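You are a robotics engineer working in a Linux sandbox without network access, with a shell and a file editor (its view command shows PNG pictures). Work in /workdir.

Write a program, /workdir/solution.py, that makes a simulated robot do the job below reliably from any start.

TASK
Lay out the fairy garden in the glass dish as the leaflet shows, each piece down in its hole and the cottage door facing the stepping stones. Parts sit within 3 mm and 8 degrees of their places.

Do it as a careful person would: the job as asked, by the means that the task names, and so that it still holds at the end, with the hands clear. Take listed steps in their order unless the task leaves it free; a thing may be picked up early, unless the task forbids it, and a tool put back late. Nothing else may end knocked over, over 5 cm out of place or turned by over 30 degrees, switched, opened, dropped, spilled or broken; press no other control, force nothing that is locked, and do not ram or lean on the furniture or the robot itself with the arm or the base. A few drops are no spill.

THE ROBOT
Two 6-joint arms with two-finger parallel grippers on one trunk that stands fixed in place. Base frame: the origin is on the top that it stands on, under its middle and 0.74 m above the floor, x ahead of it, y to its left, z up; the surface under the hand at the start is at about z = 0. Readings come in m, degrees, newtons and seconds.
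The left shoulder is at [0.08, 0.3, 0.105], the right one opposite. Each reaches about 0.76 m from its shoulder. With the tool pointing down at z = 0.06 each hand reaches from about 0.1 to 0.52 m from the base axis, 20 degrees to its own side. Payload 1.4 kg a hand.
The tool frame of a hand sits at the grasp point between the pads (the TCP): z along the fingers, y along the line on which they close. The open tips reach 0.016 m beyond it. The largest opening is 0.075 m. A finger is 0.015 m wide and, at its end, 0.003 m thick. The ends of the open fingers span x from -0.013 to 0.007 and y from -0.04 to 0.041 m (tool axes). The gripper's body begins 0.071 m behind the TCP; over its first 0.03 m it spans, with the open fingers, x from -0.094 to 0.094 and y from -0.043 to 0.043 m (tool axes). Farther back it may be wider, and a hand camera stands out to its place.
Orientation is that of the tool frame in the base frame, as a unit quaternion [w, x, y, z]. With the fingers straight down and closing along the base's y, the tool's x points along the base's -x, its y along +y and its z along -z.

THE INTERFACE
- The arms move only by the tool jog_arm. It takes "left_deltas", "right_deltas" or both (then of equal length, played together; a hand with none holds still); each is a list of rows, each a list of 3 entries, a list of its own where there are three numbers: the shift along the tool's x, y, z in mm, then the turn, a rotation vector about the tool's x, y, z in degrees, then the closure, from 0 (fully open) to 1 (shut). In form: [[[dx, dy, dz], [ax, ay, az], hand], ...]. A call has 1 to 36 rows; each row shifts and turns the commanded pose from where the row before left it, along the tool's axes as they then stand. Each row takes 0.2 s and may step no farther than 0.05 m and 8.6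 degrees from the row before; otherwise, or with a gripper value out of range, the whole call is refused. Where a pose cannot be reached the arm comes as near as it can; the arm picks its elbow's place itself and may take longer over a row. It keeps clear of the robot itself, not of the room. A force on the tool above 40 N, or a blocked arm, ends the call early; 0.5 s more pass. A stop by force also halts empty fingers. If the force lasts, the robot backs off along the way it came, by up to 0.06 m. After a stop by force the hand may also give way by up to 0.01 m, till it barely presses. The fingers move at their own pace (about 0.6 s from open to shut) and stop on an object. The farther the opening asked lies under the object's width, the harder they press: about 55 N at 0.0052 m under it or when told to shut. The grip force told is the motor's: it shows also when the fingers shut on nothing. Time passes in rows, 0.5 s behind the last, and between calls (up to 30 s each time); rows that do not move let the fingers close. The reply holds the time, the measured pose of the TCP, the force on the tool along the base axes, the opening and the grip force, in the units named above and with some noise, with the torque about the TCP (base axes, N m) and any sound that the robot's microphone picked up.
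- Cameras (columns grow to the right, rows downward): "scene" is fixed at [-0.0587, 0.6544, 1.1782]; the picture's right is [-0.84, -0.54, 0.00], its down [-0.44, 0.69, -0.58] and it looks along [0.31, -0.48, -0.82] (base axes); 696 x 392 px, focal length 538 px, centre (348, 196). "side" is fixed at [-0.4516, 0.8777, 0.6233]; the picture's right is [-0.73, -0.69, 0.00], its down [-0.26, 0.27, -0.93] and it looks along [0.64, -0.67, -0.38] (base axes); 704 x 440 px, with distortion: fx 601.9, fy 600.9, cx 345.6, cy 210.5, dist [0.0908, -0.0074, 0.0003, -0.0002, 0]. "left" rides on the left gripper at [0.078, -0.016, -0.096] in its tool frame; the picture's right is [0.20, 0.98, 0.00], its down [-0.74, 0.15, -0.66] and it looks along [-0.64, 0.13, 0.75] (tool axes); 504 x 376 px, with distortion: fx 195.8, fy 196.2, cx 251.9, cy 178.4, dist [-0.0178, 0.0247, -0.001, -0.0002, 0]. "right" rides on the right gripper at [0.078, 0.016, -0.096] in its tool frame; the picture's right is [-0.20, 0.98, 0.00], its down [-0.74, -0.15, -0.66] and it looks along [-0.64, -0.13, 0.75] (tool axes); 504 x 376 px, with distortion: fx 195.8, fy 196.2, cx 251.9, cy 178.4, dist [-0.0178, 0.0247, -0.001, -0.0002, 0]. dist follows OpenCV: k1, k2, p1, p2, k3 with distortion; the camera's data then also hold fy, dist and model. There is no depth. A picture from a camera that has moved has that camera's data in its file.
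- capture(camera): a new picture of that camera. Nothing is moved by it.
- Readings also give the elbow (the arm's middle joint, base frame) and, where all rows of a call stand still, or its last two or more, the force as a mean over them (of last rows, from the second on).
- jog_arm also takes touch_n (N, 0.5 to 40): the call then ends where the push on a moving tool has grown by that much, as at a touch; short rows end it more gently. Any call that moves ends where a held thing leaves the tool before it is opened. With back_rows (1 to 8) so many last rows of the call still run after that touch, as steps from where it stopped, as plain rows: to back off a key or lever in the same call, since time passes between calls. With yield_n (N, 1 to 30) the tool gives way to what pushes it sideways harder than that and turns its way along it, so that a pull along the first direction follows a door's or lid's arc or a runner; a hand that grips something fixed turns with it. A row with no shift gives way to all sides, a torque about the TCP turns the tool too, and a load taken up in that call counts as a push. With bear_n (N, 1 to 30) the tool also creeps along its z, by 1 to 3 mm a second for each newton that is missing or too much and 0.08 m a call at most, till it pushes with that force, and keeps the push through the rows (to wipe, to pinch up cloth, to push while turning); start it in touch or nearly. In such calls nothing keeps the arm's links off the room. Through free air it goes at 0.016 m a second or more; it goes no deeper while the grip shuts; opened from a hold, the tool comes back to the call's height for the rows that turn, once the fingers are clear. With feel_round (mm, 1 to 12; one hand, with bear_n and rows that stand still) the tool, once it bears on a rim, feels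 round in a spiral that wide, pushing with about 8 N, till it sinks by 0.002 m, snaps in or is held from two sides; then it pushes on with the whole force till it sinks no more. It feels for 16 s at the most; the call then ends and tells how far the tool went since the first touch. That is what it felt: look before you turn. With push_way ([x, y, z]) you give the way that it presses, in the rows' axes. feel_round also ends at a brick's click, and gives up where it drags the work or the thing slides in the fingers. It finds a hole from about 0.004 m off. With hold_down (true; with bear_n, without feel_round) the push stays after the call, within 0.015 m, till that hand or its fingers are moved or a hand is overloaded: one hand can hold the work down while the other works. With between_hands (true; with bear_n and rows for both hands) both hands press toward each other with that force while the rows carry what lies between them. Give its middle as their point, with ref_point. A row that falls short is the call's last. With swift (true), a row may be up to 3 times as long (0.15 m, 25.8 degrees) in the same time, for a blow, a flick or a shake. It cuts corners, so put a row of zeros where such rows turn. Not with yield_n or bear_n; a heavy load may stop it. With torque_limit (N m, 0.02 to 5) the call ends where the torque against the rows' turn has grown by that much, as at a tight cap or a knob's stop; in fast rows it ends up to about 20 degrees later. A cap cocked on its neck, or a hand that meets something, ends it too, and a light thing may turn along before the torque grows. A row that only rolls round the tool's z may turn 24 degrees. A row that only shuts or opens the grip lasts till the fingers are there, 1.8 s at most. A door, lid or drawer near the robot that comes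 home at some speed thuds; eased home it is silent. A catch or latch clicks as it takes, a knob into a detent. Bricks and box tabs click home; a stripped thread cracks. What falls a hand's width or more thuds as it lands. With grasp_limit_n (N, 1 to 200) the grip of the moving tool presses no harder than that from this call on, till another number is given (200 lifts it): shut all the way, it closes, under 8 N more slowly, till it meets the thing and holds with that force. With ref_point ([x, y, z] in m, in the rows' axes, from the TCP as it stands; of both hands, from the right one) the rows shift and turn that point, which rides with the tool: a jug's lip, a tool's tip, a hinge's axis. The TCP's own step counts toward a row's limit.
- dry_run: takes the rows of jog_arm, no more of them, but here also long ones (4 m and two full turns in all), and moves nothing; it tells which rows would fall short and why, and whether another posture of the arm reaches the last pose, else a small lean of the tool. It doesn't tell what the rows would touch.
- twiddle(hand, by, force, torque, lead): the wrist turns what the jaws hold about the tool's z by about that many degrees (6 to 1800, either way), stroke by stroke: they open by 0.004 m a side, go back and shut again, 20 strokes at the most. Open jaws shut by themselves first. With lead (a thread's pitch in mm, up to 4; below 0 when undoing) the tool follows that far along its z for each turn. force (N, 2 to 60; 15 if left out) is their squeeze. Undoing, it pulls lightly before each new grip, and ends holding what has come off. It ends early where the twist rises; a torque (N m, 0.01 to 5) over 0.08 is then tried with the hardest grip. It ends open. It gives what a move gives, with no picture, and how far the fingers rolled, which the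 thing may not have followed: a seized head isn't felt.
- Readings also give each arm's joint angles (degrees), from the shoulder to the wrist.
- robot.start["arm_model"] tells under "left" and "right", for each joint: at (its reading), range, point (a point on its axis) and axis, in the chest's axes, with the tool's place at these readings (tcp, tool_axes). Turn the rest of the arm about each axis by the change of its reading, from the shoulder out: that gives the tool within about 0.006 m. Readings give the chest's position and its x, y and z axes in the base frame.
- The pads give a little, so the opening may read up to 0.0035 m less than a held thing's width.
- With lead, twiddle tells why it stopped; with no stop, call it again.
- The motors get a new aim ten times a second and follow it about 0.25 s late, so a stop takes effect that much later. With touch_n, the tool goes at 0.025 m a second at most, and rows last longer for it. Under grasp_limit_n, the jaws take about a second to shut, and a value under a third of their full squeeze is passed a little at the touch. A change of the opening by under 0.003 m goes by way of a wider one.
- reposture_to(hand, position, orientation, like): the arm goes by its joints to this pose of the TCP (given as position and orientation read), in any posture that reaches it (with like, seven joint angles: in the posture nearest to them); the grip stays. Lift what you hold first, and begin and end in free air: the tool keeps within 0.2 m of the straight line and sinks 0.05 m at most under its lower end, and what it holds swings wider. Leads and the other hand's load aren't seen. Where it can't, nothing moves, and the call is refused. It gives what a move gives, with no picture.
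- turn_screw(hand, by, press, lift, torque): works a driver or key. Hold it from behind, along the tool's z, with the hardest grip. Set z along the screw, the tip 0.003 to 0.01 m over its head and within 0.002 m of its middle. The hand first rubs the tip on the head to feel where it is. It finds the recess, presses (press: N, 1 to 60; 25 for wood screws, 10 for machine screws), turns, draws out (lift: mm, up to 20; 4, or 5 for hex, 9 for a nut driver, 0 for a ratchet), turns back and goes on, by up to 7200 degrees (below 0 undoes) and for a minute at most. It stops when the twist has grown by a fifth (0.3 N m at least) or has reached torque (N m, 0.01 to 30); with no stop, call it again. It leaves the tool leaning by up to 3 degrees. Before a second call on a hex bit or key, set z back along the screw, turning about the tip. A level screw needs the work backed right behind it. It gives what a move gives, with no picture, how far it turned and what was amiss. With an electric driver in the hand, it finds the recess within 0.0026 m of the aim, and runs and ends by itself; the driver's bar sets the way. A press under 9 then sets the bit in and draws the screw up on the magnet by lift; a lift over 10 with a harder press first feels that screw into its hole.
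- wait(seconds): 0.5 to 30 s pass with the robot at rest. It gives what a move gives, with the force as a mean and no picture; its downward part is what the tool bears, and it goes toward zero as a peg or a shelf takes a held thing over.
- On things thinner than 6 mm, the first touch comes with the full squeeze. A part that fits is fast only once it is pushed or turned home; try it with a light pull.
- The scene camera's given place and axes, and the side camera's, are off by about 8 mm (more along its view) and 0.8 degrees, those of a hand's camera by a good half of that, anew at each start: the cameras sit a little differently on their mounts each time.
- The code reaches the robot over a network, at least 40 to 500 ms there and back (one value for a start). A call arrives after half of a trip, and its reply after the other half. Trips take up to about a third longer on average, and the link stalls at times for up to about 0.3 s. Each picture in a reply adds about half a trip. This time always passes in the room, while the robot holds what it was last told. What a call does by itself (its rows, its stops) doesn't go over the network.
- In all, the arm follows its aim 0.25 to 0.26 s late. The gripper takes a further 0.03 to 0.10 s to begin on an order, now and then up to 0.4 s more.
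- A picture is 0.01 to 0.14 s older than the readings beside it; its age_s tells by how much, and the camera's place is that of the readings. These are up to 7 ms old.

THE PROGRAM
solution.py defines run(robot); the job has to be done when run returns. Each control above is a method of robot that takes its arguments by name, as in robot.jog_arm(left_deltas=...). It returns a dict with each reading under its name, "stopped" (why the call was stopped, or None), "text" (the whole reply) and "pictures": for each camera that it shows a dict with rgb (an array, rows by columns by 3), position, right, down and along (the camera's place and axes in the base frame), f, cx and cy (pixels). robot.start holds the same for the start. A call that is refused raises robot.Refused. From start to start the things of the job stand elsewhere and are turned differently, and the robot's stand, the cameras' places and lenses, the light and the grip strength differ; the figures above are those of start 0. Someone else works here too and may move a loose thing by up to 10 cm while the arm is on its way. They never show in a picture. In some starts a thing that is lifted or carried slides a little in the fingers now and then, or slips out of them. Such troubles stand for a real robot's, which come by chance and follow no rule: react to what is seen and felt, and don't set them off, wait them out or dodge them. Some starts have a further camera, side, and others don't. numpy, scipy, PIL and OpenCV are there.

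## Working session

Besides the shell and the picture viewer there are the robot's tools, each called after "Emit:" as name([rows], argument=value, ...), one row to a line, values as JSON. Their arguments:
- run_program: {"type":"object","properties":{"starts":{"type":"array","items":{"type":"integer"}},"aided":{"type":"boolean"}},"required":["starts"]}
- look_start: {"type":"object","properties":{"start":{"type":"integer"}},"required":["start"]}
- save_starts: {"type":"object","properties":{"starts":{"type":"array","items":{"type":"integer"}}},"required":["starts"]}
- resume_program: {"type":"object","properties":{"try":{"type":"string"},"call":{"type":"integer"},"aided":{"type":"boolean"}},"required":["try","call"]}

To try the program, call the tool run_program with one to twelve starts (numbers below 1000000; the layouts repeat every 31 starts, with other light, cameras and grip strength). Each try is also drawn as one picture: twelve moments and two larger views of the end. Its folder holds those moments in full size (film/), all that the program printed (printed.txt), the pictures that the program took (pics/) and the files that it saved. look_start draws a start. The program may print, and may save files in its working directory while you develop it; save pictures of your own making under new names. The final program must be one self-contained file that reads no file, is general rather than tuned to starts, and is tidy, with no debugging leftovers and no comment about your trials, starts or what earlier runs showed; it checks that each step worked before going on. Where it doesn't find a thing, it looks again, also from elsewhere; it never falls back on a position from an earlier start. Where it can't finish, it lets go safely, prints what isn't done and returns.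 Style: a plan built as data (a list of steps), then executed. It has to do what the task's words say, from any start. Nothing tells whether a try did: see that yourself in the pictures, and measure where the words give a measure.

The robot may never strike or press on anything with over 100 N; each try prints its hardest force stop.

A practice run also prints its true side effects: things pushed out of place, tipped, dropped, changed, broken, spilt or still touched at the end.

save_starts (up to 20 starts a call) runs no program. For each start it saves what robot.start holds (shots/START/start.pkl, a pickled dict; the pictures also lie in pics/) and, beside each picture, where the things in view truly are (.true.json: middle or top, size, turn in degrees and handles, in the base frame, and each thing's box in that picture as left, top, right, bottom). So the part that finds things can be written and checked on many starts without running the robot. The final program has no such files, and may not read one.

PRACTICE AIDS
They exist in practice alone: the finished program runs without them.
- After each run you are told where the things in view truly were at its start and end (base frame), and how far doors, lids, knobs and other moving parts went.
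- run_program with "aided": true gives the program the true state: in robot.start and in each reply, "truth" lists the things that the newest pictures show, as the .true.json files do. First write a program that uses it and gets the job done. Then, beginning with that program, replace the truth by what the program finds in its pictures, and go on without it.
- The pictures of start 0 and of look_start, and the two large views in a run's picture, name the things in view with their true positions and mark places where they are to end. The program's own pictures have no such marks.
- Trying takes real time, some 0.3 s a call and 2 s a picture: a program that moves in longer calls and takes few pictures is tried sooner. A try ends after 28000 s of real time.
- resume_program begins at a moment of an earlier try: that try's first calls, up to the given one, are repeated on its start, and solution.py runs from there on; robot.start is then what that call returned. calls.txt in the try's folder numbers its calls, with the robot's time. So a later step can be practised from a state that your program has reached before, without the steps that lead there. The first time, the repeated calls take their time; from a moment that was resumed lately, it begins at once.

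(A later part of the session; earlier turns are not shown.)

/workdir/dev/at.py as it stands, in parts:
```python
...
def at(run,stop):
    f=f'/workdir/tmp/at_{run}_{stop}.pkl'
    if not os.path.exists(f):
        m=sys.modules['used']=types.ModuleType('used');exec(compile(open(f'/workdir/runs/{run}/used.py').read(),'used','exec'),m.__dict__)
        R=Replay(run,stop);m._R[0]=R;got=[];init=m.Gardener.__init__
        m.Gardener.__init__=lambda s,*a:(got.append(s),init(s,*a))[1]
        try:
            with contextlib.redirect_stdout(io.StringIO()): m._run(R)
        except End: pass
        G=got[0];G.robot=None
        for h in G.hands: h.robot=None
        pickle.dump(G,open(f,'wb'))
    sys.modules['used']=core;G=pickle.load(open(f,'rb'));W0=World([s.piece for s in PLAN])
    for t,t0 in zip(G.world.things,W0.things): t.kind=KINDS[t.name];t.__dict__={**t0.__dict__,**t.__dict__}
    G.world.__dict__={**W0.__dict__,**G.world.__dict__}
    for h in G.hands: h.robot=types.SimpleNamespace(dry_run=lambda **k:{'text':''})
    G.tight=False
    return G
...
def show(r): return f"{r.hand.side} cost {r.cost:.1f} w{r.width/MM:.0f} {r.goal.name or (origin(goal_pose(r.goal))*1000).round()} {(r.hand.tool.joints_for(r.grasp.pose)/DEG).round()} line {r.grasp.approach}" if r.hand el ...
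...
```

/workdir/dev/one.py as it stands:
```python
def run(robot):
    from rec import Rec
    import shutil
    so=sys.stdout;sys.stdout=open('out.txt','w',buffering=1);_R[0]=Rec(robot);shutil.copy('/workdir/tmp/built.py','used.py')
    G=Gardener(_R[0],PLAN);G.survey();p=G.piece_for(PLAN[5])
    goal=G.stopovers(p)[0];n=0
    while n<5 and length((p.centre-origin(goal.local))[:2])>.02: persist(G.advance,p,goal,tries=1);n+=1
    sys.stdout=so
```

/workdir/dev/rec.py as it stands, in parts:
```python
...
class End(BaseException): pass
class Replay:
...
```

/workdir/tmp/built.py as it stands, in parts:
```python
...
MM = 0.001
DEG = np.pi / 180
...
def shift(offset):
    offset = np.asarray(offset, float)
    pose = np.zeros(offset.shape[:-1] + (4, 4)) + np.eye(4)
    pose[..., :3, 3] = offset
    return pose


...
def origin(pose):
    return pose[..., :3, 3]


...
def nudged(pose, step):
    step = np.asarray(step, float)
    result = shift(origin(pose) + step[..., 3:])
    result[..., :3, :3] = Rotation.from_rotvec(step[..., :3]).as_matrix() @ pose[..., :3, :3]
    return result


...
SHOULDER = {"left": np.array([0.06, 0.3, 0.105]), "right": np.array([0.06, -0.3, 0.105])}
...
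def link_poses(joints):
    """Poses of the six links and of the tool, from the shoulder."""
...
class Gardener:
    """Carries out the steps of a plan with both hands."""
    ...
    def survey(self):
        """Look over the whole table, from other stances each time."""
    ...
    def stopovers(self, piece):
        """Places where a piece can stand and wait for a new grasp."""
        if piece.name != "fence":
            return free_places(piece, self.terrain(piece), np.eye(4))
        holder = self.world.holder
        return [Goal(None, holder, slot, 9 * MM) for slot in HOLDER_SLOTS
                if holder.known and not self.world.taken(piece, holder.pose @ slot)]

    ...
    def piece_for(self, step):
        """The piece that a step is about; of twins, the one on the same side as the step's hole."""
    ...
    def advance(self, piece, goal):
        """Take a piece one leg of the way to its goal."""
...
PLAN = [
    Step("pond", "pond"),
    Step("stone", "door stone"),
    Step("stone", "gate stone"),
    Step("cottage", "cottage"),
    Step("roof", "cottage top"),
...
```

Emit:
run_program(starts=[5,36,67,98], aided=true)

```text
start 5: the program crashed; ended at 94 s after 66 calls; force stops 0; side effects: none; picture: runs/030_start5/film.png
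truly, at the start (base frame, m): planting dish middle [0.255, 0.1, 0.028], turned -90.0 degrees; stepping stone middle [0.148, 0.336, 0.008], turned -147.0 degrees; stepping stone middle [0.255, 0.44, 0.008], turned -58.0 degrees; toy pond middle [0.406, 0.207, 0.008], turned 178.0 degrees; moss plug middle [0.156, 0.453, 0.018], turned 169.0 degrees; toy cottage middle [0.115, 0.158, 0.021], turned 71.0 degrees; button fern middle [0.396, 0.112, 0.041], turned -63.0 degrees; button fern middle [0.347, 0.406, 0.041], turned -38.0 degrees; red toadstool middle [0.172, -0.124, 0.023], turned -51.0 degrees; red toadstool middle [0.186, -0.227, 0.023], turned 180.0 degrees; yellow toadstool middle [0.408, 0.04, 0.023], turned 110.0 degrees; picket fence middle [0.282, -0.227, 0.03], turned -30.0 degrees; picket fence middle [0.264, -0.257, 0.03], turned -30.0 degrees; cottage roof middle [0.033, -0.12, 0.021], turned -130.0 degrees; chimney pot middle [0.108, -0.37, 0.01], turned 49.0 degrees; glass tube middle [0.345, -0.397, 0.066], turned -90.0 degrees
truly, at the end (base frame, m): planting dish middle [0.255, 0.1, 0.028], turned -90.0 degrees; stepping stone middle [0.148, 0.336, 0.008], turned -147.0 degrees; stepping stone middle [0.255, 0.44, 0.008], turned -58.0 degrees; toy pond middle [0.406, 0.207, 0.008], turned 178.0 degrees; moss plug middle [0.156, 0.453, 0.018], turned 169.0 degrees; toy cottage middle [0.115, 0.158, 0.021], turned 71.0 degrees; button fern middle [0.396, 0.112, 0.041], turned -63.0 degrees; button fern middle [0.347, 0.406, 0.041], turned -38.0 degrees; red toadstool middle [0.172, -0.124, 0.023], turned -51.0 degrees; red toadstool middle [0.186, -0.227, 0.023], turned 180.0 degrees; yellow toadstool middle [0.408, 0.04, 0.023], turned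 110.0 degrees; picket fence middle [0.282, -0.227, 0.03], turned -30.0 degrees; picket fence middle [0.264, -0.257, 0.03], turned -30.0 degrees; cottage roof middle [0.033, -0.12, 0.021], turned -130.0 degrees; chimney pot middle [0.108, -0.37, 0.01], turned 49.0 degrees; glass tube middle [0.345, -0.397, 0.066], turned -90.0 degrees
Traceback (most recent call last):
  File "solution.py", line 2262, in run
    while n<5 and length((p.centre-origin(goal.local))[:2])>.02: persist(G.advance,p,goal,tries=1);n+=1
                                                                 ~~~~~~~^^^^^^^^^^^^^^^^^^^^^^^^^^
  File "solution.py", line 1784, in persist
    action(*arguments)
    ~~~~~~^^^^^^^^^^^^
  File "solution.py", line 2241, in _advance
    return _adv(self,*a)
  File "solution.py", line 2130, in advance
    piece, route = self.next_move(piece, goal)
                   ~~~~~~~~~~~~~~^^^^^^^^^^^^^
  File "solution.py", line 2092, in next_move
    route = route_without([])
  File "solution.py", line 2082, in route_without
    if self.ready(goal):
       ~~~~~~~~~~^^^^^^
  File "solution.py", line 2070, in ready
    return goal.base is self.world.dish or goal.base.home or not goal.base.known
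                                           ^^^^^^^^^^^^^^
AttributeError: 'NoneType' object has no attribute 'home'

start 36: the program crashed; ended at 87 s after 66 calls; force stops 0; side effects: none; picture: runs/030_start36/film.png
truly, at the start (base frame, m): planting dish middle [0.255, 0.1, 0.028], turned -90.0 degrees; stepping stone middle [0.148, 0.336, 0.008], turned -147.0 degrees; stepping stone middle [0.255, 0.44, 0.008], turned -58.0 degrees; toy pond middle [0.406, 0.207, 0.008], turned 178.0 degrees; moss plug middle [0.156, 0.453, 0.018], turned 169.0 degrees; toy cottage middle [0.115, 0.158, 0.021], turned 71.0 degrees; button fern middle [0.396, 0.112, 0.041], turned -63.0 degrees; button fern middle [0.347, 0.406, 0.041], turned -38.0 degrees; red toadstool middle [0.172, -0.124, 0.023], turned -51.0 degrees; red toadstool middle [0.186, -0.227, 0.023], turned 180.0 degrees; yellow toadstool middle [0.408, 0.04, 0.023], turned 110.0 degrees; picket fence middle [0.282, -0.227, 0.03], turned -30.0 degrees; picket fence middle [0.264, -0.257, 0.03], turned -30.0 degrees; cottage roof middle [0.033, -0.12, 0.021], turned -130.0 degrees; chimney pot middle [0.108, -0.37, 0.01], turned 49.0 degrees; glass tube middle [0.345, -0.397, 0.066], turned -90.0 degrees
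truly, at the end (base frame, m): planting dish middle [0.255, 0.1, 0.028], turned -90.0 degrees; stepping stone middle [0.148, 0.336, 0.008], turned -147.0 degrees; stepping stone middle [0.255, 0.44, 0.008], turned -58.0 degrees; toy pond middle [0.406, 0.207, 0.008], turned 178.0 degrees; moss plug middle [0.156, 0.453, 0.018], turned 169.0 degrees; toy cottage middle [0.115, 0.158, 0.021], turned 71.0 degrees; button fern middle [0.396, 0.112, 0.041], turned -63.0 degrees; button fern middle [0.347, 0.406, 0.041], turned -38.0 degrees; red toadstool middle [0.172, -0.124, 0.023], turned -51.0 degrees; red toadstool middle [0.186, -0.227, 0.023], turned 180.0 degrees; yellow toadstool middle [0.408, 0.04, 0.023], turned 110.0 degrees; picket fence middle [0.282, -0.227, 0.03], turned -30.0 degrees; picket fence middle [0.264, -0.257, 0.03], turned -30.0 degrees; cottage roof middle [0.033, -0.12, 0.021], turned -130.0 degrees; chimney pot middle [0.108, -0.37, 0.01], turned 49.0 degrees; glass tube middle [0.345, -0.397, 0.066], turned -90.0 degrees
Traceback (most recent call last):
  File "solution.py", line 2262, in run
    while n<5 and length((p.centre-origin(goal.local))[:2])>.02: persist(G.advance,p,goal,tries=1);n+=1
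                                                                 ~~~~~~~^^^^^^^^^^^^^^^^^^^^^^^^^^
  File "solution.py", line 1784, in persist
    action(*arguments)
    ~~~~~~^^^^^^^^^^^^
  File "solution.py", line 2241, in _advance
    return _adv(self,*a)
  File "solution.py", line 2130, in advance
    piece, route = self.next_move(piece, goal)
                   ~~~~~~~~~~~~~~^^^^^^^^^^^^^
  File "solution.py", line 2092, in next_move
    route = route_without([])
  File "solution.py", line 2082, in route_without
    if self.ready(goal):
       ~~~~~~~~~~^^^^^^
  File "solution.py", line 2070, in ready
    return goal.base is self.world.dish or goal.base.home or not goal.base.known
                                           ^^^^^^^^^^^^^^
AttributeError: 'NoneType' object has no attribute 'home'

start 67: the program crashed; ended at 94 s after 66 calls; force stops 0; side effects: none; picture: runs/030_start67/film.png
truly, at the start (base frame, m): planting dish middle [0.255, 0.1, 0.028], turned -90.0 degrees; stepping stone middle [0.148, 0.336, 0.008], turned -147.0 degrees; stepping stone middle [0.255, 0.44, 0.008], turned -58.0 degrees; toy pond middle [0.406, 0.207, 0.008], turned 178.0 degrees; moss plug middle [0.156, 0.453, 0.018], turned 169.0 degrees; toy cottage middle [0.115, 0.158, 0.021], turned 71.0 degrees; button fern middle [0.396, 0.112, 0.041], turned -63.0 degrees; button fern middle [0.347, 0.406, 0.041], turned -38.0 degrees; red toadstool middle [0.172, -0.124, 0.023], turned -51.0 degrees; red toadstool middle [0.186, -0.227, 0.023], turned 180.0 degrees; yellow toadstool middle [0.408, 0.04, 0.023], turned 110.0 degrees; picket fence middle [0.282, -0.227, 0.03], turned -30.0 degrees; picket fence middle [0.264, -0.257, 0.03],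 turned -30.0 degrees; cottage roof middle [0.033, -0.12, 0.021], turned -130.0 degrees; chimney pot middle [0.108, -0.37, 0.01], turned 49.0 degrees; glass tube middle [0.345, -0.397, 0.066], turned -90.0 degrees
truly, at the end (base frame, m): planting dish middle [0.255, 0.1, 0.028], turned -90.0 degrees; stepping stone middle [0.148, 0.336, 0.008], turned -147.0 degrees; stepping stone middle [0.255, 0.44, 0.008], turned -58.0 degrees; toy pond middle [0.406, 0.207, 0.008], turned 178.0 degrees; moss plug middle [0.156, 0.453, 0.018], turned 169.0 degrees; toy cottage middle [0.115, 0.158, 0.021], turned 71.0 degrees; button fern middle [0.396, 0.112, 0.041], turned -63.0 degrees; button fern middle [0.347, 0.406, 0.041], turned -38.0 degrees; red toadstool middle [0.172, -0.124, 0.023], turned -51.0 degrees; red toadstool middle [0.186, -0.227, 0.023], turned 180.0 degrees; yellow toadstool middle [0.408, 0.04, 0.023], turned 110.0 degrees; picket fence middle [0.282, -0.227, 0.03], turned -30.0 degrees; picket fence middle [0.264, -0.257, 0.03], turned -30.0 degrees; cottage roof middle [0.033, -0.12, 0.021], turned -130.0 degrees; chimney pot middle [0.108, -0.37, 0.01], turned 49.0 degrees; glass tube middle [0.345, -0.397, 0.066], turned -90.0 degrees
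Traceback (most recent call last):
  File "solution.py", line 2262, in run
    while n<5 and length((p.centre-origin(goal.local))[:2])>.02: persist(G.advance,p,goal,tries=1);n+=1
                                                                 ~~~~~~~^^^^^^^^^^^^^^^^^^^^^^^^^^
  File "solution.py", line 1784, in persist
    action(*arguments)
    ~~~~~~^^^^^^^^^^^^
  File "solution.py", line 2241, in _advance
    return _adv(self,*a)
  File "solution.py", line 2130, in advance
    piece, route = self.next_move(piece, goal)
                   ~~~~~~~~~~~~~~^^^^^^^^^^^^^
  File "solution.py", line 2092, in next_move
    route = route_without([])
  File "solution.py", line 2082, in route_without
    if self.ready(goal):
       ~~~~~~~~~~^^^^^^
  File "solution.py", line 2070, in ready
    return goal.base is self.world.dish or goal.base.home or not goal.base.known
                                           ^^^^^^^^^^^^^^
AttributeError: 'NoneType' object has no attribute 'home'

start 98: the program crashed; ended at 84 s after 66 calls; force stops 0; side effects: none; picture: runs/030_start98/film.png
truly, at the start (base frame, m): planting dish middle [0.255, 0.1, 0.028], turned -90.0 degrees; stepping stone middle [0.148, 0.336, 0.008], turned -147.0 degrees; stepping stone middle [0.255, 0.44, 0.008], turned -58.0 degrees; toy pond middle [0.406, 0.207, 0.008], turned 178.0 degrees; moss plug middle [0.156, 0.453, 0.018], turned 169.0 degrees; toy cottage middle [0.115, 0.158, 0.021], turned 71.0 degrees; button fern middle [0.396, 0.112, 0.041], turned -63.0 degrees; button fern middle [0.347, 0.406, 0.041], turned -38.0 degrees; red toadstool middle [0.172, -0.124, 0.023], turned -51.0 degrees; red toadstool middle [0.186, -0.227, 0.023], turned 180.0 degrees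; yellow toadstool middle [0.408, 0.04, 0.023], turned 110.0 degrees; picket fence middle [0.282, -0.227, 0.03], turned -30.0 degrees; picket fence middle [0.264, -0.257, 0.03], turned -30.0 degrees; cottage roof middle [0.033, -0.12, 0.021], turned -130.0 degrees; chimney pot middle [0.108, -0.37, 0.01], turned 49.0 degrees; glass tube middle [0.345, -0.397, 0.066], turned -90.0 degrees
truly, at the end (base frame, m): planting dish middle [0.255, 0.1, 0.028], turned -90.0 degrees; stepping stone middle [0.148, 0.336, 0.008], turned -147.0 degrees; stepping stone middle [0.255, 0.44, 0.008], turned -58.0 degrees; toy pond middle [0.406, 0.207, 0.008], turned 178.0 degrees; moss plug middle [0.156, 0.453, 0.018], turned 169.0 degrees; toy cottage middle [0.115, 0.158, 0.021], turned 71.0 degrees; button fern middle [0.396, 0.112, 0.041], turned -63.0 degrees; button fern middle [0.347, 0.406, 0.041], turned -38.0 degrees; red toadstool middle [0.172, -0.124, 0.023], turned -51.0 degrees; red toadstool middle [0.186, -0.227, 0.023], turned 180.0 degrees; yellow toadstool middle [0.408, 0.04, 0.023], turned 110.0 degrees; picket fence middle [0.282, -0.227, 0.03], turned -30.0 degrees; picket fence middle [0.264, -0.257, 0.03], turned -30.0 degrees; cottage roof middle [0.033, -0.12, 0.021], turned -130.0 degrees; chimney pot middle [0.108, -0.37, 0.01], turned 49.0 degrees; glass tube middle [0.345, -0.397, 0.066], turned -90.0 degrees
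Traceback (most recent call last):
  File "solution.py", line 2262, in run
    while n<5 and length((p.centre-origin(goal.local))[:2])>.02: persist(G.advance,p,goal,tries=1);n+=1
                                                                 ~~~~~~~^^^^^^^^^^^^^^^^^^^^^^^^^^
  File "solution.py", line 1784, in persist
    action(*arguments)
    ~~~~~~^^^^^^^^^^^^
  File "solution.py", line 2241, in _advance
    return _adv(self,*a)
  File "solution.py", line 2130, in advance
    piece, route = self.next_move(piece, goal)
                   ~~~~~~~~~~~~~~^^^^^^^^^^^^^
  File "solution.py", line 2092, in next_move
    route = route_without([])
  File "solution.py", line 2082, in route_without
    if self.ready(goal):
       ~~~~~~~~~~^^^^^^
  File "solution.py", line 2070, in ready
    return goal.base is self.world.dish or goal.base.home or not goal.base.known
                                           ^^^^^^^^^^^^^^
AttributeError: 'NoneType' object has no attribute 'home'
```

```bash
cd /workdir/dev && rm -f ../tmp/at_*; sed -i 's/G=got\[0\];G.robot=None/G=got[0];G.robot=None;G.route=G.route if hasattr(G.route,"grasp") else None/' at.py; sed -i 's/;n=0$/;n=0;G.ready=lambda g:True/' one.py; cat ../tmp/built.py one.py > ../solution.py
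cat > smoke.py <<'E'
from core import *
from rec import *
from at import show
class F(Replay):
    def __getattr__(s,name):
        if s.n<66: return Replay.__getattr__(s,name)
        def call(**k):
            if name=='dry_run': assert 0<len([*k.values()][0])<=36;return {'text':''}
            if name=='capture': raise End('capture')
            for h in G.hands:
                if h.side+'_deltas' in k or k.get('hand')==h.side:
                    T=shift(SHOULDER[h.side])@link_poses(h.aim)[-1]
                    for a,b,c in k.get(h.side+'_deltas',[]): T=T@nudged(np.eye(4),np.r_[np.array(b)*DEG,np.array(a)*MM])
                    return {h.side+'_position':origin(T),h.side+'_orientation':np.roll(Rotation.from_matrix(T[:3,:3]).as_quat(),1),h.side+'_gripper_width':h.opening,h.side+'_contact_force':0,'stopped':None,'text':''}
        return call
G=Gardener(F(sys.argv[1]),PLAN);G.survey();p=G.piece_for(PLAN[5]);G.ready=lambda g:True
f=G.fetch;G.fetch=lambda p,r:(print(show(r),G.tight),f(p,r))
try: G.advance(p,G.stopovers(p)[0])
except End as e: print('end',e)
E
python smoke.py 030_start36
```

```text
right cost 26.6 w14 [220. -70.   0.] [-27. -12. 147.  60.  13. -37.] line [0.36 0.07 1.  ] True
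end capture
```

Emit:
run_program(starts=[5,36,67], aided=true)

```text
start 5: the program crashed; ended at 93 s after 66 calls; force stops 0; side effects: none; picture: runs/031_start5/film.png
truly, at the start (base frame, m): planting dish middle [0.255, 0.1, 0.028], turned -90.0 degrees; stepping stone middle [0.148, 0.336, 0.008], turned -147.0 degrees; stepping stone middle [0.255, 0.44, 0.008], turned -58.0 degrees; toy pond middle [0.406, 0.207, 0.008], turned 178.0 degrees; moss plug middle [0.156, 0.453, 0.018], turned 169.0 degrees; toy cottage middle [0.115, 0.158, 0.021], turned 71.0 degrees; button fern middle [0.396, 0.112, 0.041], turned -63.0 degrees; button fern middle [0.347, 0.406, 0.041], turned -38.0 degrees; red toadstool middle [0.172, -0.124, 0.023], turned -51.0 degrees; red toadstool middle [0.186, -0.227, 0.023], turned 180.0 degrees; yellow toadstool middle [0.408, 0.04, 0.023], turned 110.0 degrees; picket fence middle [0.282, -0.227, 0.03], turned -30.0 degrees; picket fence middle [0.264, -0.257, 0.03], turned -30.0 degrees; cottage roof middle [0.033, -0.12, 0.021], turned -130.0 degrees; chimney pot middle [0.108, -0.37, 0.01], turned 49.0 degrees; glass tube middle [0.345, -0.397, 0.066], turned -90.0 degrees
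truly, at the end (base frame, m): planting dish middle [0.255, 0.1, 0.028], turned -90.0 degrees; stepping stone middle [0.148, 0.336, 0.008], turned -147.0 degrees; stepping stone middle [0.255, 0.44, 0.008], turned -58.0 degrees; toy pond middle [0.406, 0.207, 0.008], turned 178.0 degrees; moss plug middle [0.156, 0.453, 0.018], turned 169.0 degrees; toy cottage middle [0.115, 0.158, 0.021], turned 71.0 degrees; button fern middle [0.396, 0.112, 0.041], turned -63.0 degrees; button fern middle [0.347, 0.406, 0.041], turned -38.0 degrees; red toadstool middle [0.172, -0.124, 0.023], turned -51.0 degrees; red toadstool middle [0.186, -0.227, 0.023], turned 180.0 degrees; yellow toadstool middle [0.408, 0.04, 0.023], turned 110.0 degrees; picket fence middle [0.282, -0.227, 0.03], turned -30.0 degrees; picket fence middle [0.264, -0.257, 0.03], turned -30.0 degrees; cottage roof middle [0.033, -0.12, 0.021], turned -130.0 degrees; chimney pot middle [0.108, -0.37, 0.01], turned 49.0 degrees; glass tube middle [0.345, -0.397, 0.066], turned -90.0 degrees
Traceback (most recent call last):
  File "solution.py", line 2262, in run
    while n<5 and length((p.centre-origin(goal.local))[:2])>.02: persist(G.advance,p,goal,tries=1);n+=1
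                                                                 ~~~~~~~^^^^^^^^^^^^^^^^^^^^^^^^^^
  File "solution.py", line 1784, in persist
    action(*arguments)
    ~~~~~~^^^^^^^^^^^^
  File "solution.py", line 2240, in _advance
    with open(f'snap/{_R[0].n}.pkl','wb') as f: _P(f).dump(self)
                                                ~~~~~~~~~~^^^^^^
AttributeError: Can't get local object 'run.<locals>.<lambda>'

start 36: the program crashed; ended at 86 s after 66 calls; force stops 0; side effects: none; picture: runs/031_start36/film.png
truly, at the start (base frame, m): planting dish middle [0.255, 0.1, 0.028], turned -90.0 degrees; stepping stone middle [0.148, 0.336, 0.008], turned -147.0 degrees; stepping stone middle [0.255, 0.44, 0.008], turned -58.0 degrees; toy pond middle [0.406, 0.207, 0.008], turned 178.0 degrees; moss plug middle [0.156, 0.453, 0.018], turned 169.0 degrees; toy cottage middle [0.115, 0.158, 0.021], turned 71.0 degrees; button fern middle [0.396, 0.112, 0.041], turned -63.0 degrees; button fern middle [0.347, 0.406, 0.041], turned -38.0 degrees; red toadstool middle [0.172, -0.124, 0.023], turned -51.0 degrees; red toadstool middle [0.186, -0.227, 0.023], turned 180.0 degrees; yellow toadstool middle [0.408, 0.04, 0.023], turned 110.0 degrees; picket fence middle [0.282, -0.227, 0.03], turned -30.0 degrees; picket fence middle [0.264, -0.257, 0.03], turned -30.0 degrees; cottage roof middle [0.033, -0.12, 0.021], turned -130.0 degrees; chimney pot middle [0.108, -0.37, 0.01], turned 49.0 degrees; glass tube middle [0.345, -0.397, 0.066], turned -90.0 degrees
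truly, at the end (base frame, m): planting dish middle [0.255, 0.1, 0.028], turned -90.0 degrees; stepping stone middle [0.148, 0.336, 0.008], turned -147.0 degrees; stepping stone middle [0.255, 0.44, 0.008], turned -58.0 degrees; toy pond middle [0.406, 0.207, 0.008], turned 178.0 degrees; moss plug middle [0.156, 0.453, 0.018], turned 169.0 degrees; toy cottage middle [0.115, 0.158, 0.021], turned 71.0 degrees; button fern middle [0.396, 0.112, 0.041], turned -63.0 degrees; button fern middle [0.347, 0.406, 0.041], turned -38.0 degrees; red toadstool middle [0.172, -0.124, 0.023], turned -51.0 degrees; red toadstool middle [0.186, -0.227, 0.023], turned 180.0 degrees; yellow toadstool middle [0.408, 0.04, 0.023], turned 110.0 degrees; picket fence middle [0.282, -0.227, 0.03], turned -30.0 degrees; picket fence middle [0.264, -0.257, 0.03], turned -30.0 degrees; cottage roof middle [0.033, -0.12, 0.021], turned -130.0 degrees; chimney pot middle [0.108, -0.37, 0.01], turned 49.0 degrees; glass tube middle [0.345, -0.397, 0.066], turned -90.0 degrees
Traceback (most recent call last):
  File "solution.py", line 2262, in run
    while n<5 and length((p.centre-origin(goal.local))[:2])>.02: persist(G.advance,p,goal,tries=1);n+=1
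                                                                 ~~~~~~~^^^^^^^^^^^^^^^^^^^^^^^^^^
  File "solution.py", line 1784, in persist
    action(*arguments)
    ~~~~~~^^^^^^^^^^^^
  File "solution.py", line 2240, in _advance
    with open(f'snap/{_R[0].n}.pkl','wb') as f: _P(f).dump(self)
                                                ~~~~~~~~~~^^^^^^
AttributeError: Can't get local object 'run.<locals>.<lambda>'

start 67: the program crashed; ended at 94 s after 66 calls; force stops 0; side effects: none; picture: runs/031_start67/film.png
truly, at the start (base frame, m): planting dish middle [0.255, 0.1, 0.028], turned -90.0 degrees; stepping stone middle [0.148, 0.336, 0.008], turned -147.0 degrees; stepping stone middle [0.255, 0.44, 0.008], turned -58.0 degrees; toy pond middle [0.406, 0.207, 0.008], turned 178.0 degrees; moss plug middle [0.156, 0.453, 0.018], turned 169.0 degrees; toy cottage middle [0.115, 0.158, 0.021], turned 71.0 degrees; button fern middle [0.396, 0.112, 0.041], turned -63.0 degrees; button fern middle [0.347, 0.406, 0.041], turned -38.0 degrees; red toadstool middle [0.172, -0.124, 0.023], turned -51.0 degrees; red toadstool middle [0.186, -0.227, 0.023], turned 180.0 degrees; yellow toadstool middle [0.408, 0.04, 0.023], turned 110.0 degrees; picket fence middle [0.282, -0.227, 0.03], turned -30.0 degrees; picket fence middle [0.264, -0.257, 0.03], turned -30.0 degrees; cottage roof middle [0.033, -0.12, 0.021], turned -130.0 degrees; chimney pot middle [0.108, -0.37, 0.01], turned 49.0 degrees; glass tube middle [0.345, -0.397, 0.066], turned -90.0 degrees
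truly, at the end (base frame, m): planting dish middle [0.255, 0.1, 0.028], turned -90.0 degrees; stepping stone middle [0.148, 0.336, 0.008], turned -147.0 degrees; stepping stone middle [0.255, 0.44, 0.008], turned -58.0 degrees; toy pond middle [0.406, 0.207, 0.008], turned 178.0 degrees; moss plug middle [0.156, 0.453, 0.018], turned 169.0 degrees; toy cottage middle [0.115, 0.158, 0.021], turned 71.0 degrees; button fern middle [0.396, 0.112, 0.041], turned -63.0 degrees; button fern middle [0.347, 0.406, 0.041], turned -38.0 degrees; red toadstool middle [0.172, -0.124, 0.023], turned -51.0 degrees; red toadstool middle [0.186, -0.227, 0.023], turned 180.0 degrees; yellow toadstool middle [0.408, 0.04, 0.023], turned 110.0 degrees; picket fence middle [0.282, -0.227, 0.03], turned -30.0 degrees; picket fence middle [0.264, -0.257, 0.03], turned -30.0 degrees; cottage roof middle [0.033, -0.12, 0.021], turned -130.0 degrees; chimney pot middle [0.108, -0.37, 0.01], turned 49.0 degrees; glass tube middle [0.345, -0.397, 0.066], turned -90.0 degrees
Traceback (most recent call last):
  File "solution.py", line 2262, in run
    while n<5 and length((p.centre-origin(goal.local))[:2])>.02: persist(G.advance,p,goal,tries=1);n+=1
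                                                                 ~~~~~~~^^^^^^^^^^^^^^^^^^^^^^^^^^
  File "solution.py", line 1784, in persist
    action(*arguments)
    ~~~~~~^^^^^^^^^^^^
  File "solution.py", line 2240, in _advance
    with open(f'snap/{_R[0].n}.pkl','wb') as f: _P(f).dump(self)
                                                ~~~~~~~~~~^^^^^^
AttributeError: Can't get local object 'run.<locals>.<lambda>'
```

```bash
cd /workdir/dev; for s in 5 36 67; do echo == $s $(grep -c DRY ../runs/031_start$s/out.txt); ./lg 031_start$s 67 2000 'find|stands|regained|watch|DRY|sight' 170 | head -24; done
```

```text
== 5 0
== 36 0
== 67 0
```

```bash
cd /workdir/dev && sed -i 's/G.ready=lambda g:True/Gardener.ready=lambda s,g:True/' one.py; cat ../tmp/built.py one.py > ../solution.py
cat > smoke.py <<'E'
# smoke.py RUN : run solution.py on a tape's survey, up to the first move after it
import runpy,sys,os
from rec import *
class F(Replay):
    def __getattr__(s,name):
        if s.n<66: return Replay.__getattr__(s,name)
        def call(**k):
            if name=='dry_run': assert 0<len([*k.values()][0])<=36;return {'text':''}
            raise End(name)
        return call
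os.makedirs('/workdir/tmp/smoke',exist_ok=True);os.chdir('/workdir/tmp/smoke')
try: runpy.run_path('/workdir/solution.py')['run'](F(sys.argv[1]))
except End as e: print('end',e,file=sys.stderr)
E
python smoke.py 031_start36
```

```text
end jog_arm
```

Emit:
run_program(starts=[5,36,67], aided=true)

```text
start 5: the program ran to its end; ended at 185 s after 141 calls; force stops 0; side effects: none; picture: runs/032_start5/film.png
truly, at the start (base frame, m): planting dish middle [0.255, 0.1, 0.028], turned -90.0 degrees; stepping stone middle [0.148, 0.336, 0.008], turned -147.0 degrees; stepping stone middle [0.255, 0.44, 0.008], turned -58.0 degrees; toy pond middle [0.406, 0.207, 0.008], turned 178.0 degrees; moss plug middle [0.156, 0.453, 0.018], turned 169.0 degrees; toy cottage middle [0.115, 0.158, 0.021], turned 71.0 degrees; button fern middle [0.396, 0.112, 0.041], turned -63.0 degrees; button fern middle [0.347, 0.406, 0.041], turned -38.0 degrees; red toadstool middle [0.172, -0.124, 0.023], turned -51.0 degrees; red toadstool middle [0.186, -0.227, 0.023], turned 180.0 degrees; yellow toadstool middle [0.408, 0.04, 0.023], turned 110.0 degrees; picket fence middle [0.282, -0.227, 0.03], turned -30.0 degrees; picket fence middle [0.264, -0.257, 0.03], turned -30.0 degrees; cottage roof middle [0.033, -0.12, 0.021], turned -130.0 degrees; chimney pot middle [0.108, -0.37, 0.01], turned 49.0 degrees; glass tube middle [0.345, -0.397, 0.066], turned -90.0 degrees
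truly, at the end (base frame, m): planting dish middle [0.255, 0.1, 0.028], turned -90.0 degrees; stepping stone middle [0.148, 0.336, 0.008], turned -147.0 degrees; stepping stone middle [0.255, 0.44, 0.008], turned -58.0 degrees; toy pond middle [0.406, 0.207, 0.008], turned 178.0 degrees; moss plug middle [0.156, 0.453, 0.018], turned 169.0 degrees; toy cottage middle [0.115, 0.158, 0.021], turned 71.0 degrees; button fern middle [0.396, 0.112, 0.041], turned -63.0 degrees; button fern middle [0.347, 0.406, 0.041], turned -38.0 degrees; red toadstool middle [0.172, -0.124, 0.023], turned -51.0 degrees; red toadstool middle [0.186, -0.227, 0.023], turned 180.0 degrees; yellow toadstool middle [0.408, 0.04, 0.023], turned 110.0 degrees; picket fence middle [0.282, -0.227, 0.03], turned -30.0 degrees; picket fence middle [0.264, -0.257, 0.03], turned -30.0 degrees; cottage roof middle [0.033, -0.12, 0.021], turned -130.0 degrees; chimney pot middle [0.215, -0.074, 0.01], turned 11.0 degrees; ornament holder middle [0.307, -0.184, 0.01], turned -120.0 degrees

start 36: the program ran to its end; ended at 164 s after 129 calls; force stops 0; side effects: none; picture: runs/032_start36/film.png
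truly, at the start (base frame, m): planting dish middle [0.255, 0.1, 0.028], turned -90.0 degrees; stepping stone middle [0.148, 0.336, 0.008], turned -147.0 degrees; stepping stone middle [0.255, 0.44, 0.008], turned -58.0 degrees; toy pond middle [0.406, 0.207, 0.008], turned 178.0 degrees; moss plug middle [0.156, 0.453, 0.018], turned 169.0 degrees; toy cottage middle [0.115, 0.158, 0.021], turned 71.0 degrees; button fern middle [0.396, 0.112, 0.041], turned -63.0 degrees; button fern middle [0.347, 0.406, 0.041], turned -38.0 degrees; red toadstool middle [0.172, -0.124, 0.023], turned -51.0 degrees; red toadstool middle [0.186, -0.227, 0.023], turned 180.0 degrees; yellow toadstool middle [0.408, 0.04, 0.023], turned 110.0 degrees; picket fence middle [0.282, -0.227, 0.03], turned -30.0 degrees; picket fence middle [0.264, -0.257, 0.03], turned -30.0 degrees; cottage roof middle [0.033, -0.12, 0.021], turned -130.0 degrees; chimney pot middle [0.108, -0.37, 0.01], turned 49.0 degrees; glass tube middle [0.345, -0.397, 0.066], turned -90.0 degrees
truly, at the end (base frame, m): planting dish middle [0.255, 0.1, 0.028], turned -90.0 degrees; stepping stone middle [0.148, 0.336, 0.008], turned -147.0 degrees; stepping stone middle [0.255, 0.44, 0.008], turned -58.0 degrees; toy pond middle [0.406, 0.207, 0.008], turned 178.0 degrees; moss plug middle [0.156, 0.453, 0.018], turned 169.0 degrees; toy cottage middle [0.115, 0.158, 0.021], turned 71.0 degrees; button fern middle [0.396, 0.112, 0.041], turned -63.0 degrees; button fern middle [0.347, 0.406, 0.041], turned -38.0 degrees; red toadstool middle [0.172, -0.124, 0.023], turned -51.0 degrees; red toadstool middle [0.186, -0.227, 0.023], turned 180.0 degrees; yellow toadstool middle [0.408, 0.04, 0.023], turned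 110.0 degrees; picket fence middle [0.282, -0.227, 0.03], turned -30.0 degrees; picket fence middle [0.264, -0.257, 0.03], turned -30.0 degrees; cottage roof middle [0.033, -0.12, 0.021], turned -130.0 degrees; chimney pot middle [0.22, -0.053, 0.01], turned 9.0 degrees; ornament holder middle [0.307, -0.184, 0.01], turned -120.0 degrees

start 67: the program ran to its end; ended at 235 s after 224 calls; force stops 0; side effects: none; picture: runs/032_start67/film.png
truly, at the start (base frame, m): planting dish middle [0.255, 0.1, 0.028], turned -90.0 degrees; stepping stone middle [0.148, 0.336, 0.008], turned -147.0 degrees; stepping stone middle [0.255, 0.44, 0.008], turned -58.0 degrees; toy pond middle [0.406, 0.207, 0.008], turned 178.0 degrees; moss plug middle [0.156, 0.453, 0.018], turned 169.0 degrees; toy cottage middle [0.115, 0.158, 0.021], turned 71.0 degrees; button fern middle [0.396, 0.112, 0.041], turned -63.0 degrees; button fern middle [0.347, 0.406, 0.041], turned -38.0 degrees; red toadstool middle [0.172, -0.124, 0.023], turned -51.0 degrees; red toadstool middle [0.186, -0.227, 0.023], turned 180.0 degrees; yellow toadstool middle [0.408, 0.04, 0.023], turned 110.0 degrees; picket fence middle [0.282, -0.227, 0.03], turned -30.0 degrees; picket fence middle [0.264, -0.257, 0.03], turned -30.0 degrees; cottage roof middle [0.033, -0.12, 0.021], turned -130.0 degrees; chimney pot middle [0.108, -0.37, 0.01], turned 49.0 degrees; glass tube middle [0.345, -0.397, 0.066], turned -90.0 degrees
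truly, at the end (base frame, m): planting dish middle [0.255, 0.1, 0.028], turned -90.0 degrees; stepping stone middle [0.148, 0.336, 0.008], turned -147.0 degrees; stepping stone middle [0.255, 0.44, 0.008], turned -58.0 degrees; toy pond middle [0.406, 0.207, 0.008], turned 178.0 degrees; moss plug middle [0.156, 0.453, 0.018], turned 169.0 degrees; toy cottage middle [0.115, 0.158, 0.021], turned 71.0 degrees; button fern middle [0.396, 0.112, 0.041], turned -63.0 degrees; button fern middle [0.347, 0.406, 0.041], turned -38.0 degrees; red toadstool middle [0.172, -0.124, 0.023], turned -51.0 degrees; red toadstool middle [0.186, -0.227, 0.023], turned 180.0 degrees; yellow toadstool middle [0.408, 0.04, 0.023], turned 110.0 degrees; picket fence middle [0.282, -0.227, 0.03], turned -30.0 degrees; picket fence middle [0.264, -0.257, 0.03], turned -30.0 degrees; cottage roof middle [0.033, -0.12, 0.021], turned -130.0 degrees; chimney pot middle [0.108, -0.37, 0.01], turned 49.0 degrees; oak upright middle [0.215, -0.485, 0.064], turned -90.0 degrees
```

```bash
cd /workdir/dev; for s in 5 36 67; do echo == $s $(grep -c DRY ../runs/032_start$s/out.txt); ./lg 032_start$s 67 2000 'find|stands|regained|watch|DRY|sight' 170 | head -24; done
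```

```text
== 5 29
101 ROUTE chimney right cost 31.0 tilt 20 width 14 None [-28.6 -9.6 145.4 59.3 12.2 -34.0]
107 hover 0 [-0.3 -0.7 0.5] [-0.4 0 0.1]
117 hover 2 [-0.1 -0.2 -0.6] [0.2 0 0]
119 down 0 [0.1 0 0.2 -0.3 -0.4 -0.1] | err [3.1 3.7 -0.1] tilt 0/0 foot 0
121 held 12.70 [0 -0.2 0 0 -22.0 0.4] | err [3.4 4.2 -0.1] tilt 0/0 foot 0
128 hover 0 [-1.9 1.8 1.3] [0 0.3 0.1]
135 hover 5 [0 -0.5 -1.1] [0 -0.2 0.2]
137 landed 0 2.9 of 0 [-0.7 -0.6 0.6 0.3 -0.8 2.7] [2.6 -0.6 7.7] | err [4.8 4.7 -2.9] tilt 1/1 foot 0
141 verify 0.83 False | err [4.4 4.4 -0.2] tilt 0/0 foot 0
== 36 21
93 ROUTE chimney right cost 31.6 tilt 15 width 14 None [-35.1 -14.4 146.3 58.8 9.6 -34.5]
94 tight way 1.00 0
99 hover 0 [2.0 -0.2 1.5] [-0.3 0 0]
109 hover 2 [0.8 -1.0 0.2] [-0.2 0.1 -0.0]
111 down 0 [-0.2 0.2 0 1.2 -0.4 -0.4] | err [-2.0 3.7 -0.1] tilt 0/0 foot 0
113 held 11.90 [0 0.1 0 -0.6 -22.0 0] | err [1.9 4.1 -1.2] tilt 0/2 foot 001
116 tight way 1.00 3
120 hover 0 [-1.3 -1.1 0.1] [0.1 0.3 -0.2]
123 hover 1 [-0.3 0.2 -1.3] [0.1 0.3 -0.1]
125 landed 0 2.8 of 0 [-0.6 -0.5 -0.1 1.4 0.1 2.7] [-0.2 -2.2 9.9] | err [-1.3 3.8 -2.8] tilt 1/2 foot 0
129 verify 0.83 False | err [-0.7 3.6 -0.2] tilt 0/0 foot 0
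== 67 91
99 ROUTE chimney right cost 33.1 tilt 25 width 14 None [-24.0 -6.7 145.4 60.5 15.1 -33.1]
105 hover 0 [-0.2 -2.0 1.5] [-0.8 0.1 0.3]
Setback: the right hand would come too near the robot.
147 ROUTE chimney right cost 54.1 tilt 20 width 14 None [-26.2 -10.9 146.2 59.2 12.7 -35.0]
150 tight way 3.00 0
155 hover 0 [0.5 1.8 -1.1] [0.3 0.2 -0.3]
Setback: the right hand would come too near the robot.
169 ROUTE chimney right cost 45.5 tilt 15 width 14 None [-33.1 -15.5 146.8 59.0 9.9 -35.6]
Setback: the right hand would come too near the robot.
186 ROUTE chimney right cost 55.8 tilt 35 width 14 None [-4.5 1.8 146.6 59.8 20.2 -31.4]
194 hover 0 [0.4 -2.3 0.4] [-0.3 0.4 -0.0]
Setback: the right hand would come too near the robot.
221 ROUTE chimney right cost 64.9 tilt 15 width 14 None [-33.5 -15.3 146.7 58.9 9.9 -35.4]
222 tight way 1.00 2
223 STOPPED None ["right hand out of reach, approached as far as the arm can: row 1 (row 1: the arm would meet the robot's body; short by 014 m and 1.0 degrees)"] [-0.1 -
224 regain refused
Setback: the right hand stopped short (out of reach).
```

```bash
cd /workdir/dev; ./lg 032_start67 99 112 'find|stands|watch' 130 | sed 's/right hand would fall short//; s/the arm would meet the robot.s body//'; ./lg 032_start67 155 176 'find|stands|watch|regained' 130| sed 's/right hand would fall short//; s/the arm would meet the robot.s body//';  ./lg 032_start67 219 224 'find|stands|watch' 230| sed 's/right hand would fall short//; s/the arm would meet the robot.s body//'
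```

```text
99 ROUTE chimney right cost 33.1 tilt 25 width 14 None [-24.0 -6.7 145.4 60.5 15.1 -33.1]
102 sight chimney 0.86 [0 0 0 -0.1 -0.1 -0.0] | err [1.6 -0.5 -0.1] tilt 0/0 foot 0
103 regained [-0.1 0 0 0 0.2 -0.2]
105 hover 0 [-0.2 -2.0 1.5] [-0.8 0.1 0.3]
106 sight chimney 0.79 [0 0 0 -0.1 0 -0.0] | err [1.6 -0.6 -0.1] tilt 0/0 foot 0
107 regained [-0.2 -0.2 0.1 0 0.2 -0.2]
110 regained [-0.2 -0.1 0.1 -0.1 0 -0.1]
111 DRY 5 : row 1 (row 1: ; short by 009 m and 2.0 degrees; no clear
112 DRY 5 : row 1 (row 1: ; short by 01 m and 1.0 degrees; no clear 
155 hover 0 [0.5 1.8 -1.1] [0.3 0.2 -0.3]
156 sight chimney 0.83 [0 0 0 0 0 -0.0] | err [1.5 -0.5 -0.1] tilt 0/0 foot 0
161 DRY 5 : row 1 (row 1: ; short by 012 m and 1.0 degrees; another 
162 DRY 5 : row 1 (row 1: ; short by 011 m and 1.0 degrees; another 
163 DRY 5 : row 1 (row 1: ; short by 011 m and 1.0 degrees; another 
Setback: the right hand would come too near the robot.
168 DRY 16 : row 10, 11, 12 (row 10: ; short by 006 m and 0 degrees;
169 ROUTE chimney right cost 45.5 tilt 15 width 14 None [-33.1 -15.5 146.8 59.0 9.9 -35.6]
172 sight chimney 0.85 [0 0 0 0 0 -0.0] | err [1.5 -0.5 -0.1] tilt 0/0 foot 0
174 DRY 5 : row 3 (row 3: ; short by 003 m and 0 degrees; no clear p
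175 DRY 5 : row 3, 4, 5 (row 3: ; short by 004 m and 0 degrees; no c
176 DRY 5 : row 3, 5 (row 3: ; short by 003 m and 0 degrees; no clea
Setback: the right hand would come too near the robot.
219 DRY 16 : row 10, 11, 12 (row 10: ; short by 018 m and 3.0 degrees; no clear posture reaches the last po
220 DRY 33 : row 27, 28, 29 (row 27: ; short by 006 m and 2.0 degrees; no clear posture reaches the last po
221 ROUTE chimney right cost 64.9 tilt 15 width 14 None [-33.5 -15.3 146.7 58.9 9.9 -35.4]
222 tight way 1.00 2
223 STOPPED None ["right hand out of reach, approached as far as the arm can: row 1 (row 1: ; short by 014 m and 1.0 degrees)"] [-0.1 -10.6 -13.7 21.0 0 0] 75.10 [137.6 -378.3 39.6] [0.5 -1.0 -2.
224 regain refused
Setback: the right hand stopped short (out of reach).
```

```bash
cd /workdir/dev; f() { ./lg $1 $2 $3 'find|stands|watch|regained|sight|hover' 175| sed -E 's/(left|right) hand would fall short//; s/the arm would meet the robot.s body//; s/posture reaches the last pose from here//'; }; f 029_start13 215 292; echo; f 029_start28 208 228; echo; f 029_start5 236 252
```

```text
223 DRY : row 5 (row 5: ; short by 003 m and 0 degrees; no clear ; it does 
224 DRY : row 5 (row 5: ; short by 003 m and 0 degrees; no clear ; it does 
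225 DRY : row 5 (row 5: ; short by 003 m and 0 degrees; no clear ; it does 
Setback: the left hand would come too near the robot.
225 ROUTE roof right cost 9.9 tilt 5 width 52 cottage top [92.7 -8.5 135.9 56.0 3.4 -34.8]
239 down 0 [0 0 0.3 -0.1 -0.9 0.9] | err [2.1 1.9 -0.4] tilt 0/0 foot 0
241 held 50.90 [0 -0.2 0 0.6 0 -0.8] | err [3.3 2.1 -0.4] tilt 0/0 foot 0
244 tight way 1 4
252 landed 0 7.2 of 9.0 [-0.2 0.2 -0.1 -0.8 0.1 -1.8] [0.4 4.3 5.9] | err [0.6 -0.3 0.3] tilt 1/1 foot 076
256 verify 0.50 True [-0.8 0.2 0.7 0.4 -0.5 0.8] | err [-0.3 -0.6 -0.6] tilt 1/0 foot 076
259 verify 0.56 True [-0.5 0.3 0.6 0.4 0 1.2] | err [0.1 -0.7 -0.2] tilt 1/0 foot 076
259 ROUTE chimney left cost 8.7 tilt 10 width 14 roof peg [-122.6 -8.6 138.6 49.6 -10.4 100.5]
263 ROUTE chimney left cost 15.5 tilt 15 width 14 roof peg [-125.0 -13.6 144.5 45.2 -14.6 110.5]
263 ROUTE chimney left cost 17.3 tilt 40 width 14 roof peg [-111.1 -31.5 157.5 17.2 -12.4 -16.5]
263 ROUTE chimney left cost 21.6 tilt 20 width 14 roof peg [-129.8 -1.4 136.0 49.9 -20.6 80.6]
263 ROUTE chimney left cost 22.2 tilt 35 width 14 roof peg [-137.2 -20.2 159.9 27.6 -33.2 113.7]
264 tight way 3 0
276 down 0 [0.2 0.2 -0.3 -0.7 -0.7 1.0] | err [3.3 3.7 -0.1] tilt 0/0 foot 0
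278 held 12.70 [0 -0.3 0 0.9 0 -1.0] | err [2.7 3.3 -0.1] tilt 0/1 foot 0
283 tight way 1 2
291 landed 0 -0.5 of 0 [0.2 0.3 -0.1 -0.1 0.2 -0.5] [-1.7 2.2 7.0] | err [7.0 2.8 0.4] tilt 0/0 foot 0

209 verify 0.56 True [-0.3 0.2 0.5 -0.3 -0.1 0.3] | err [-1.0 -0.7 -1.0] tilt 0/0 foot 076
212 verify 0.56 True [0.2 0.3 0.7 -0.2 0.5 0.8] | err [-0.6 -0.8 -0.4] tilt 0/0 foot 076
212 ROUTE chimney left cost 2.7 tilt 10 width 14 roof peg [-82.0 37.0 80.7 64.8 8.7 -65.4]
223 down 0 [0.2 0 0 1.4 -0.2 0.3] | err [-3.7 1.7 -0.1] tilt 0/0 foot 0
225 held 12.20 [0 0.1 0 -1.1 0 -1.3] | err [-3.6 1.8 -0.1] tilt 0/0 foot 0

245 down 0 [0.1 -0.1 -0.2 1.1 -0.2 0.6] | err [4.3 4.4 -0.5] tilt 0/0 foot 0
247 held 51.00 [0 -0.1 0 -1.2 0 -0.5] | err [4.0 4.1 -0.5] tilt 0/0 foot 0
252 tight way 1 0
```

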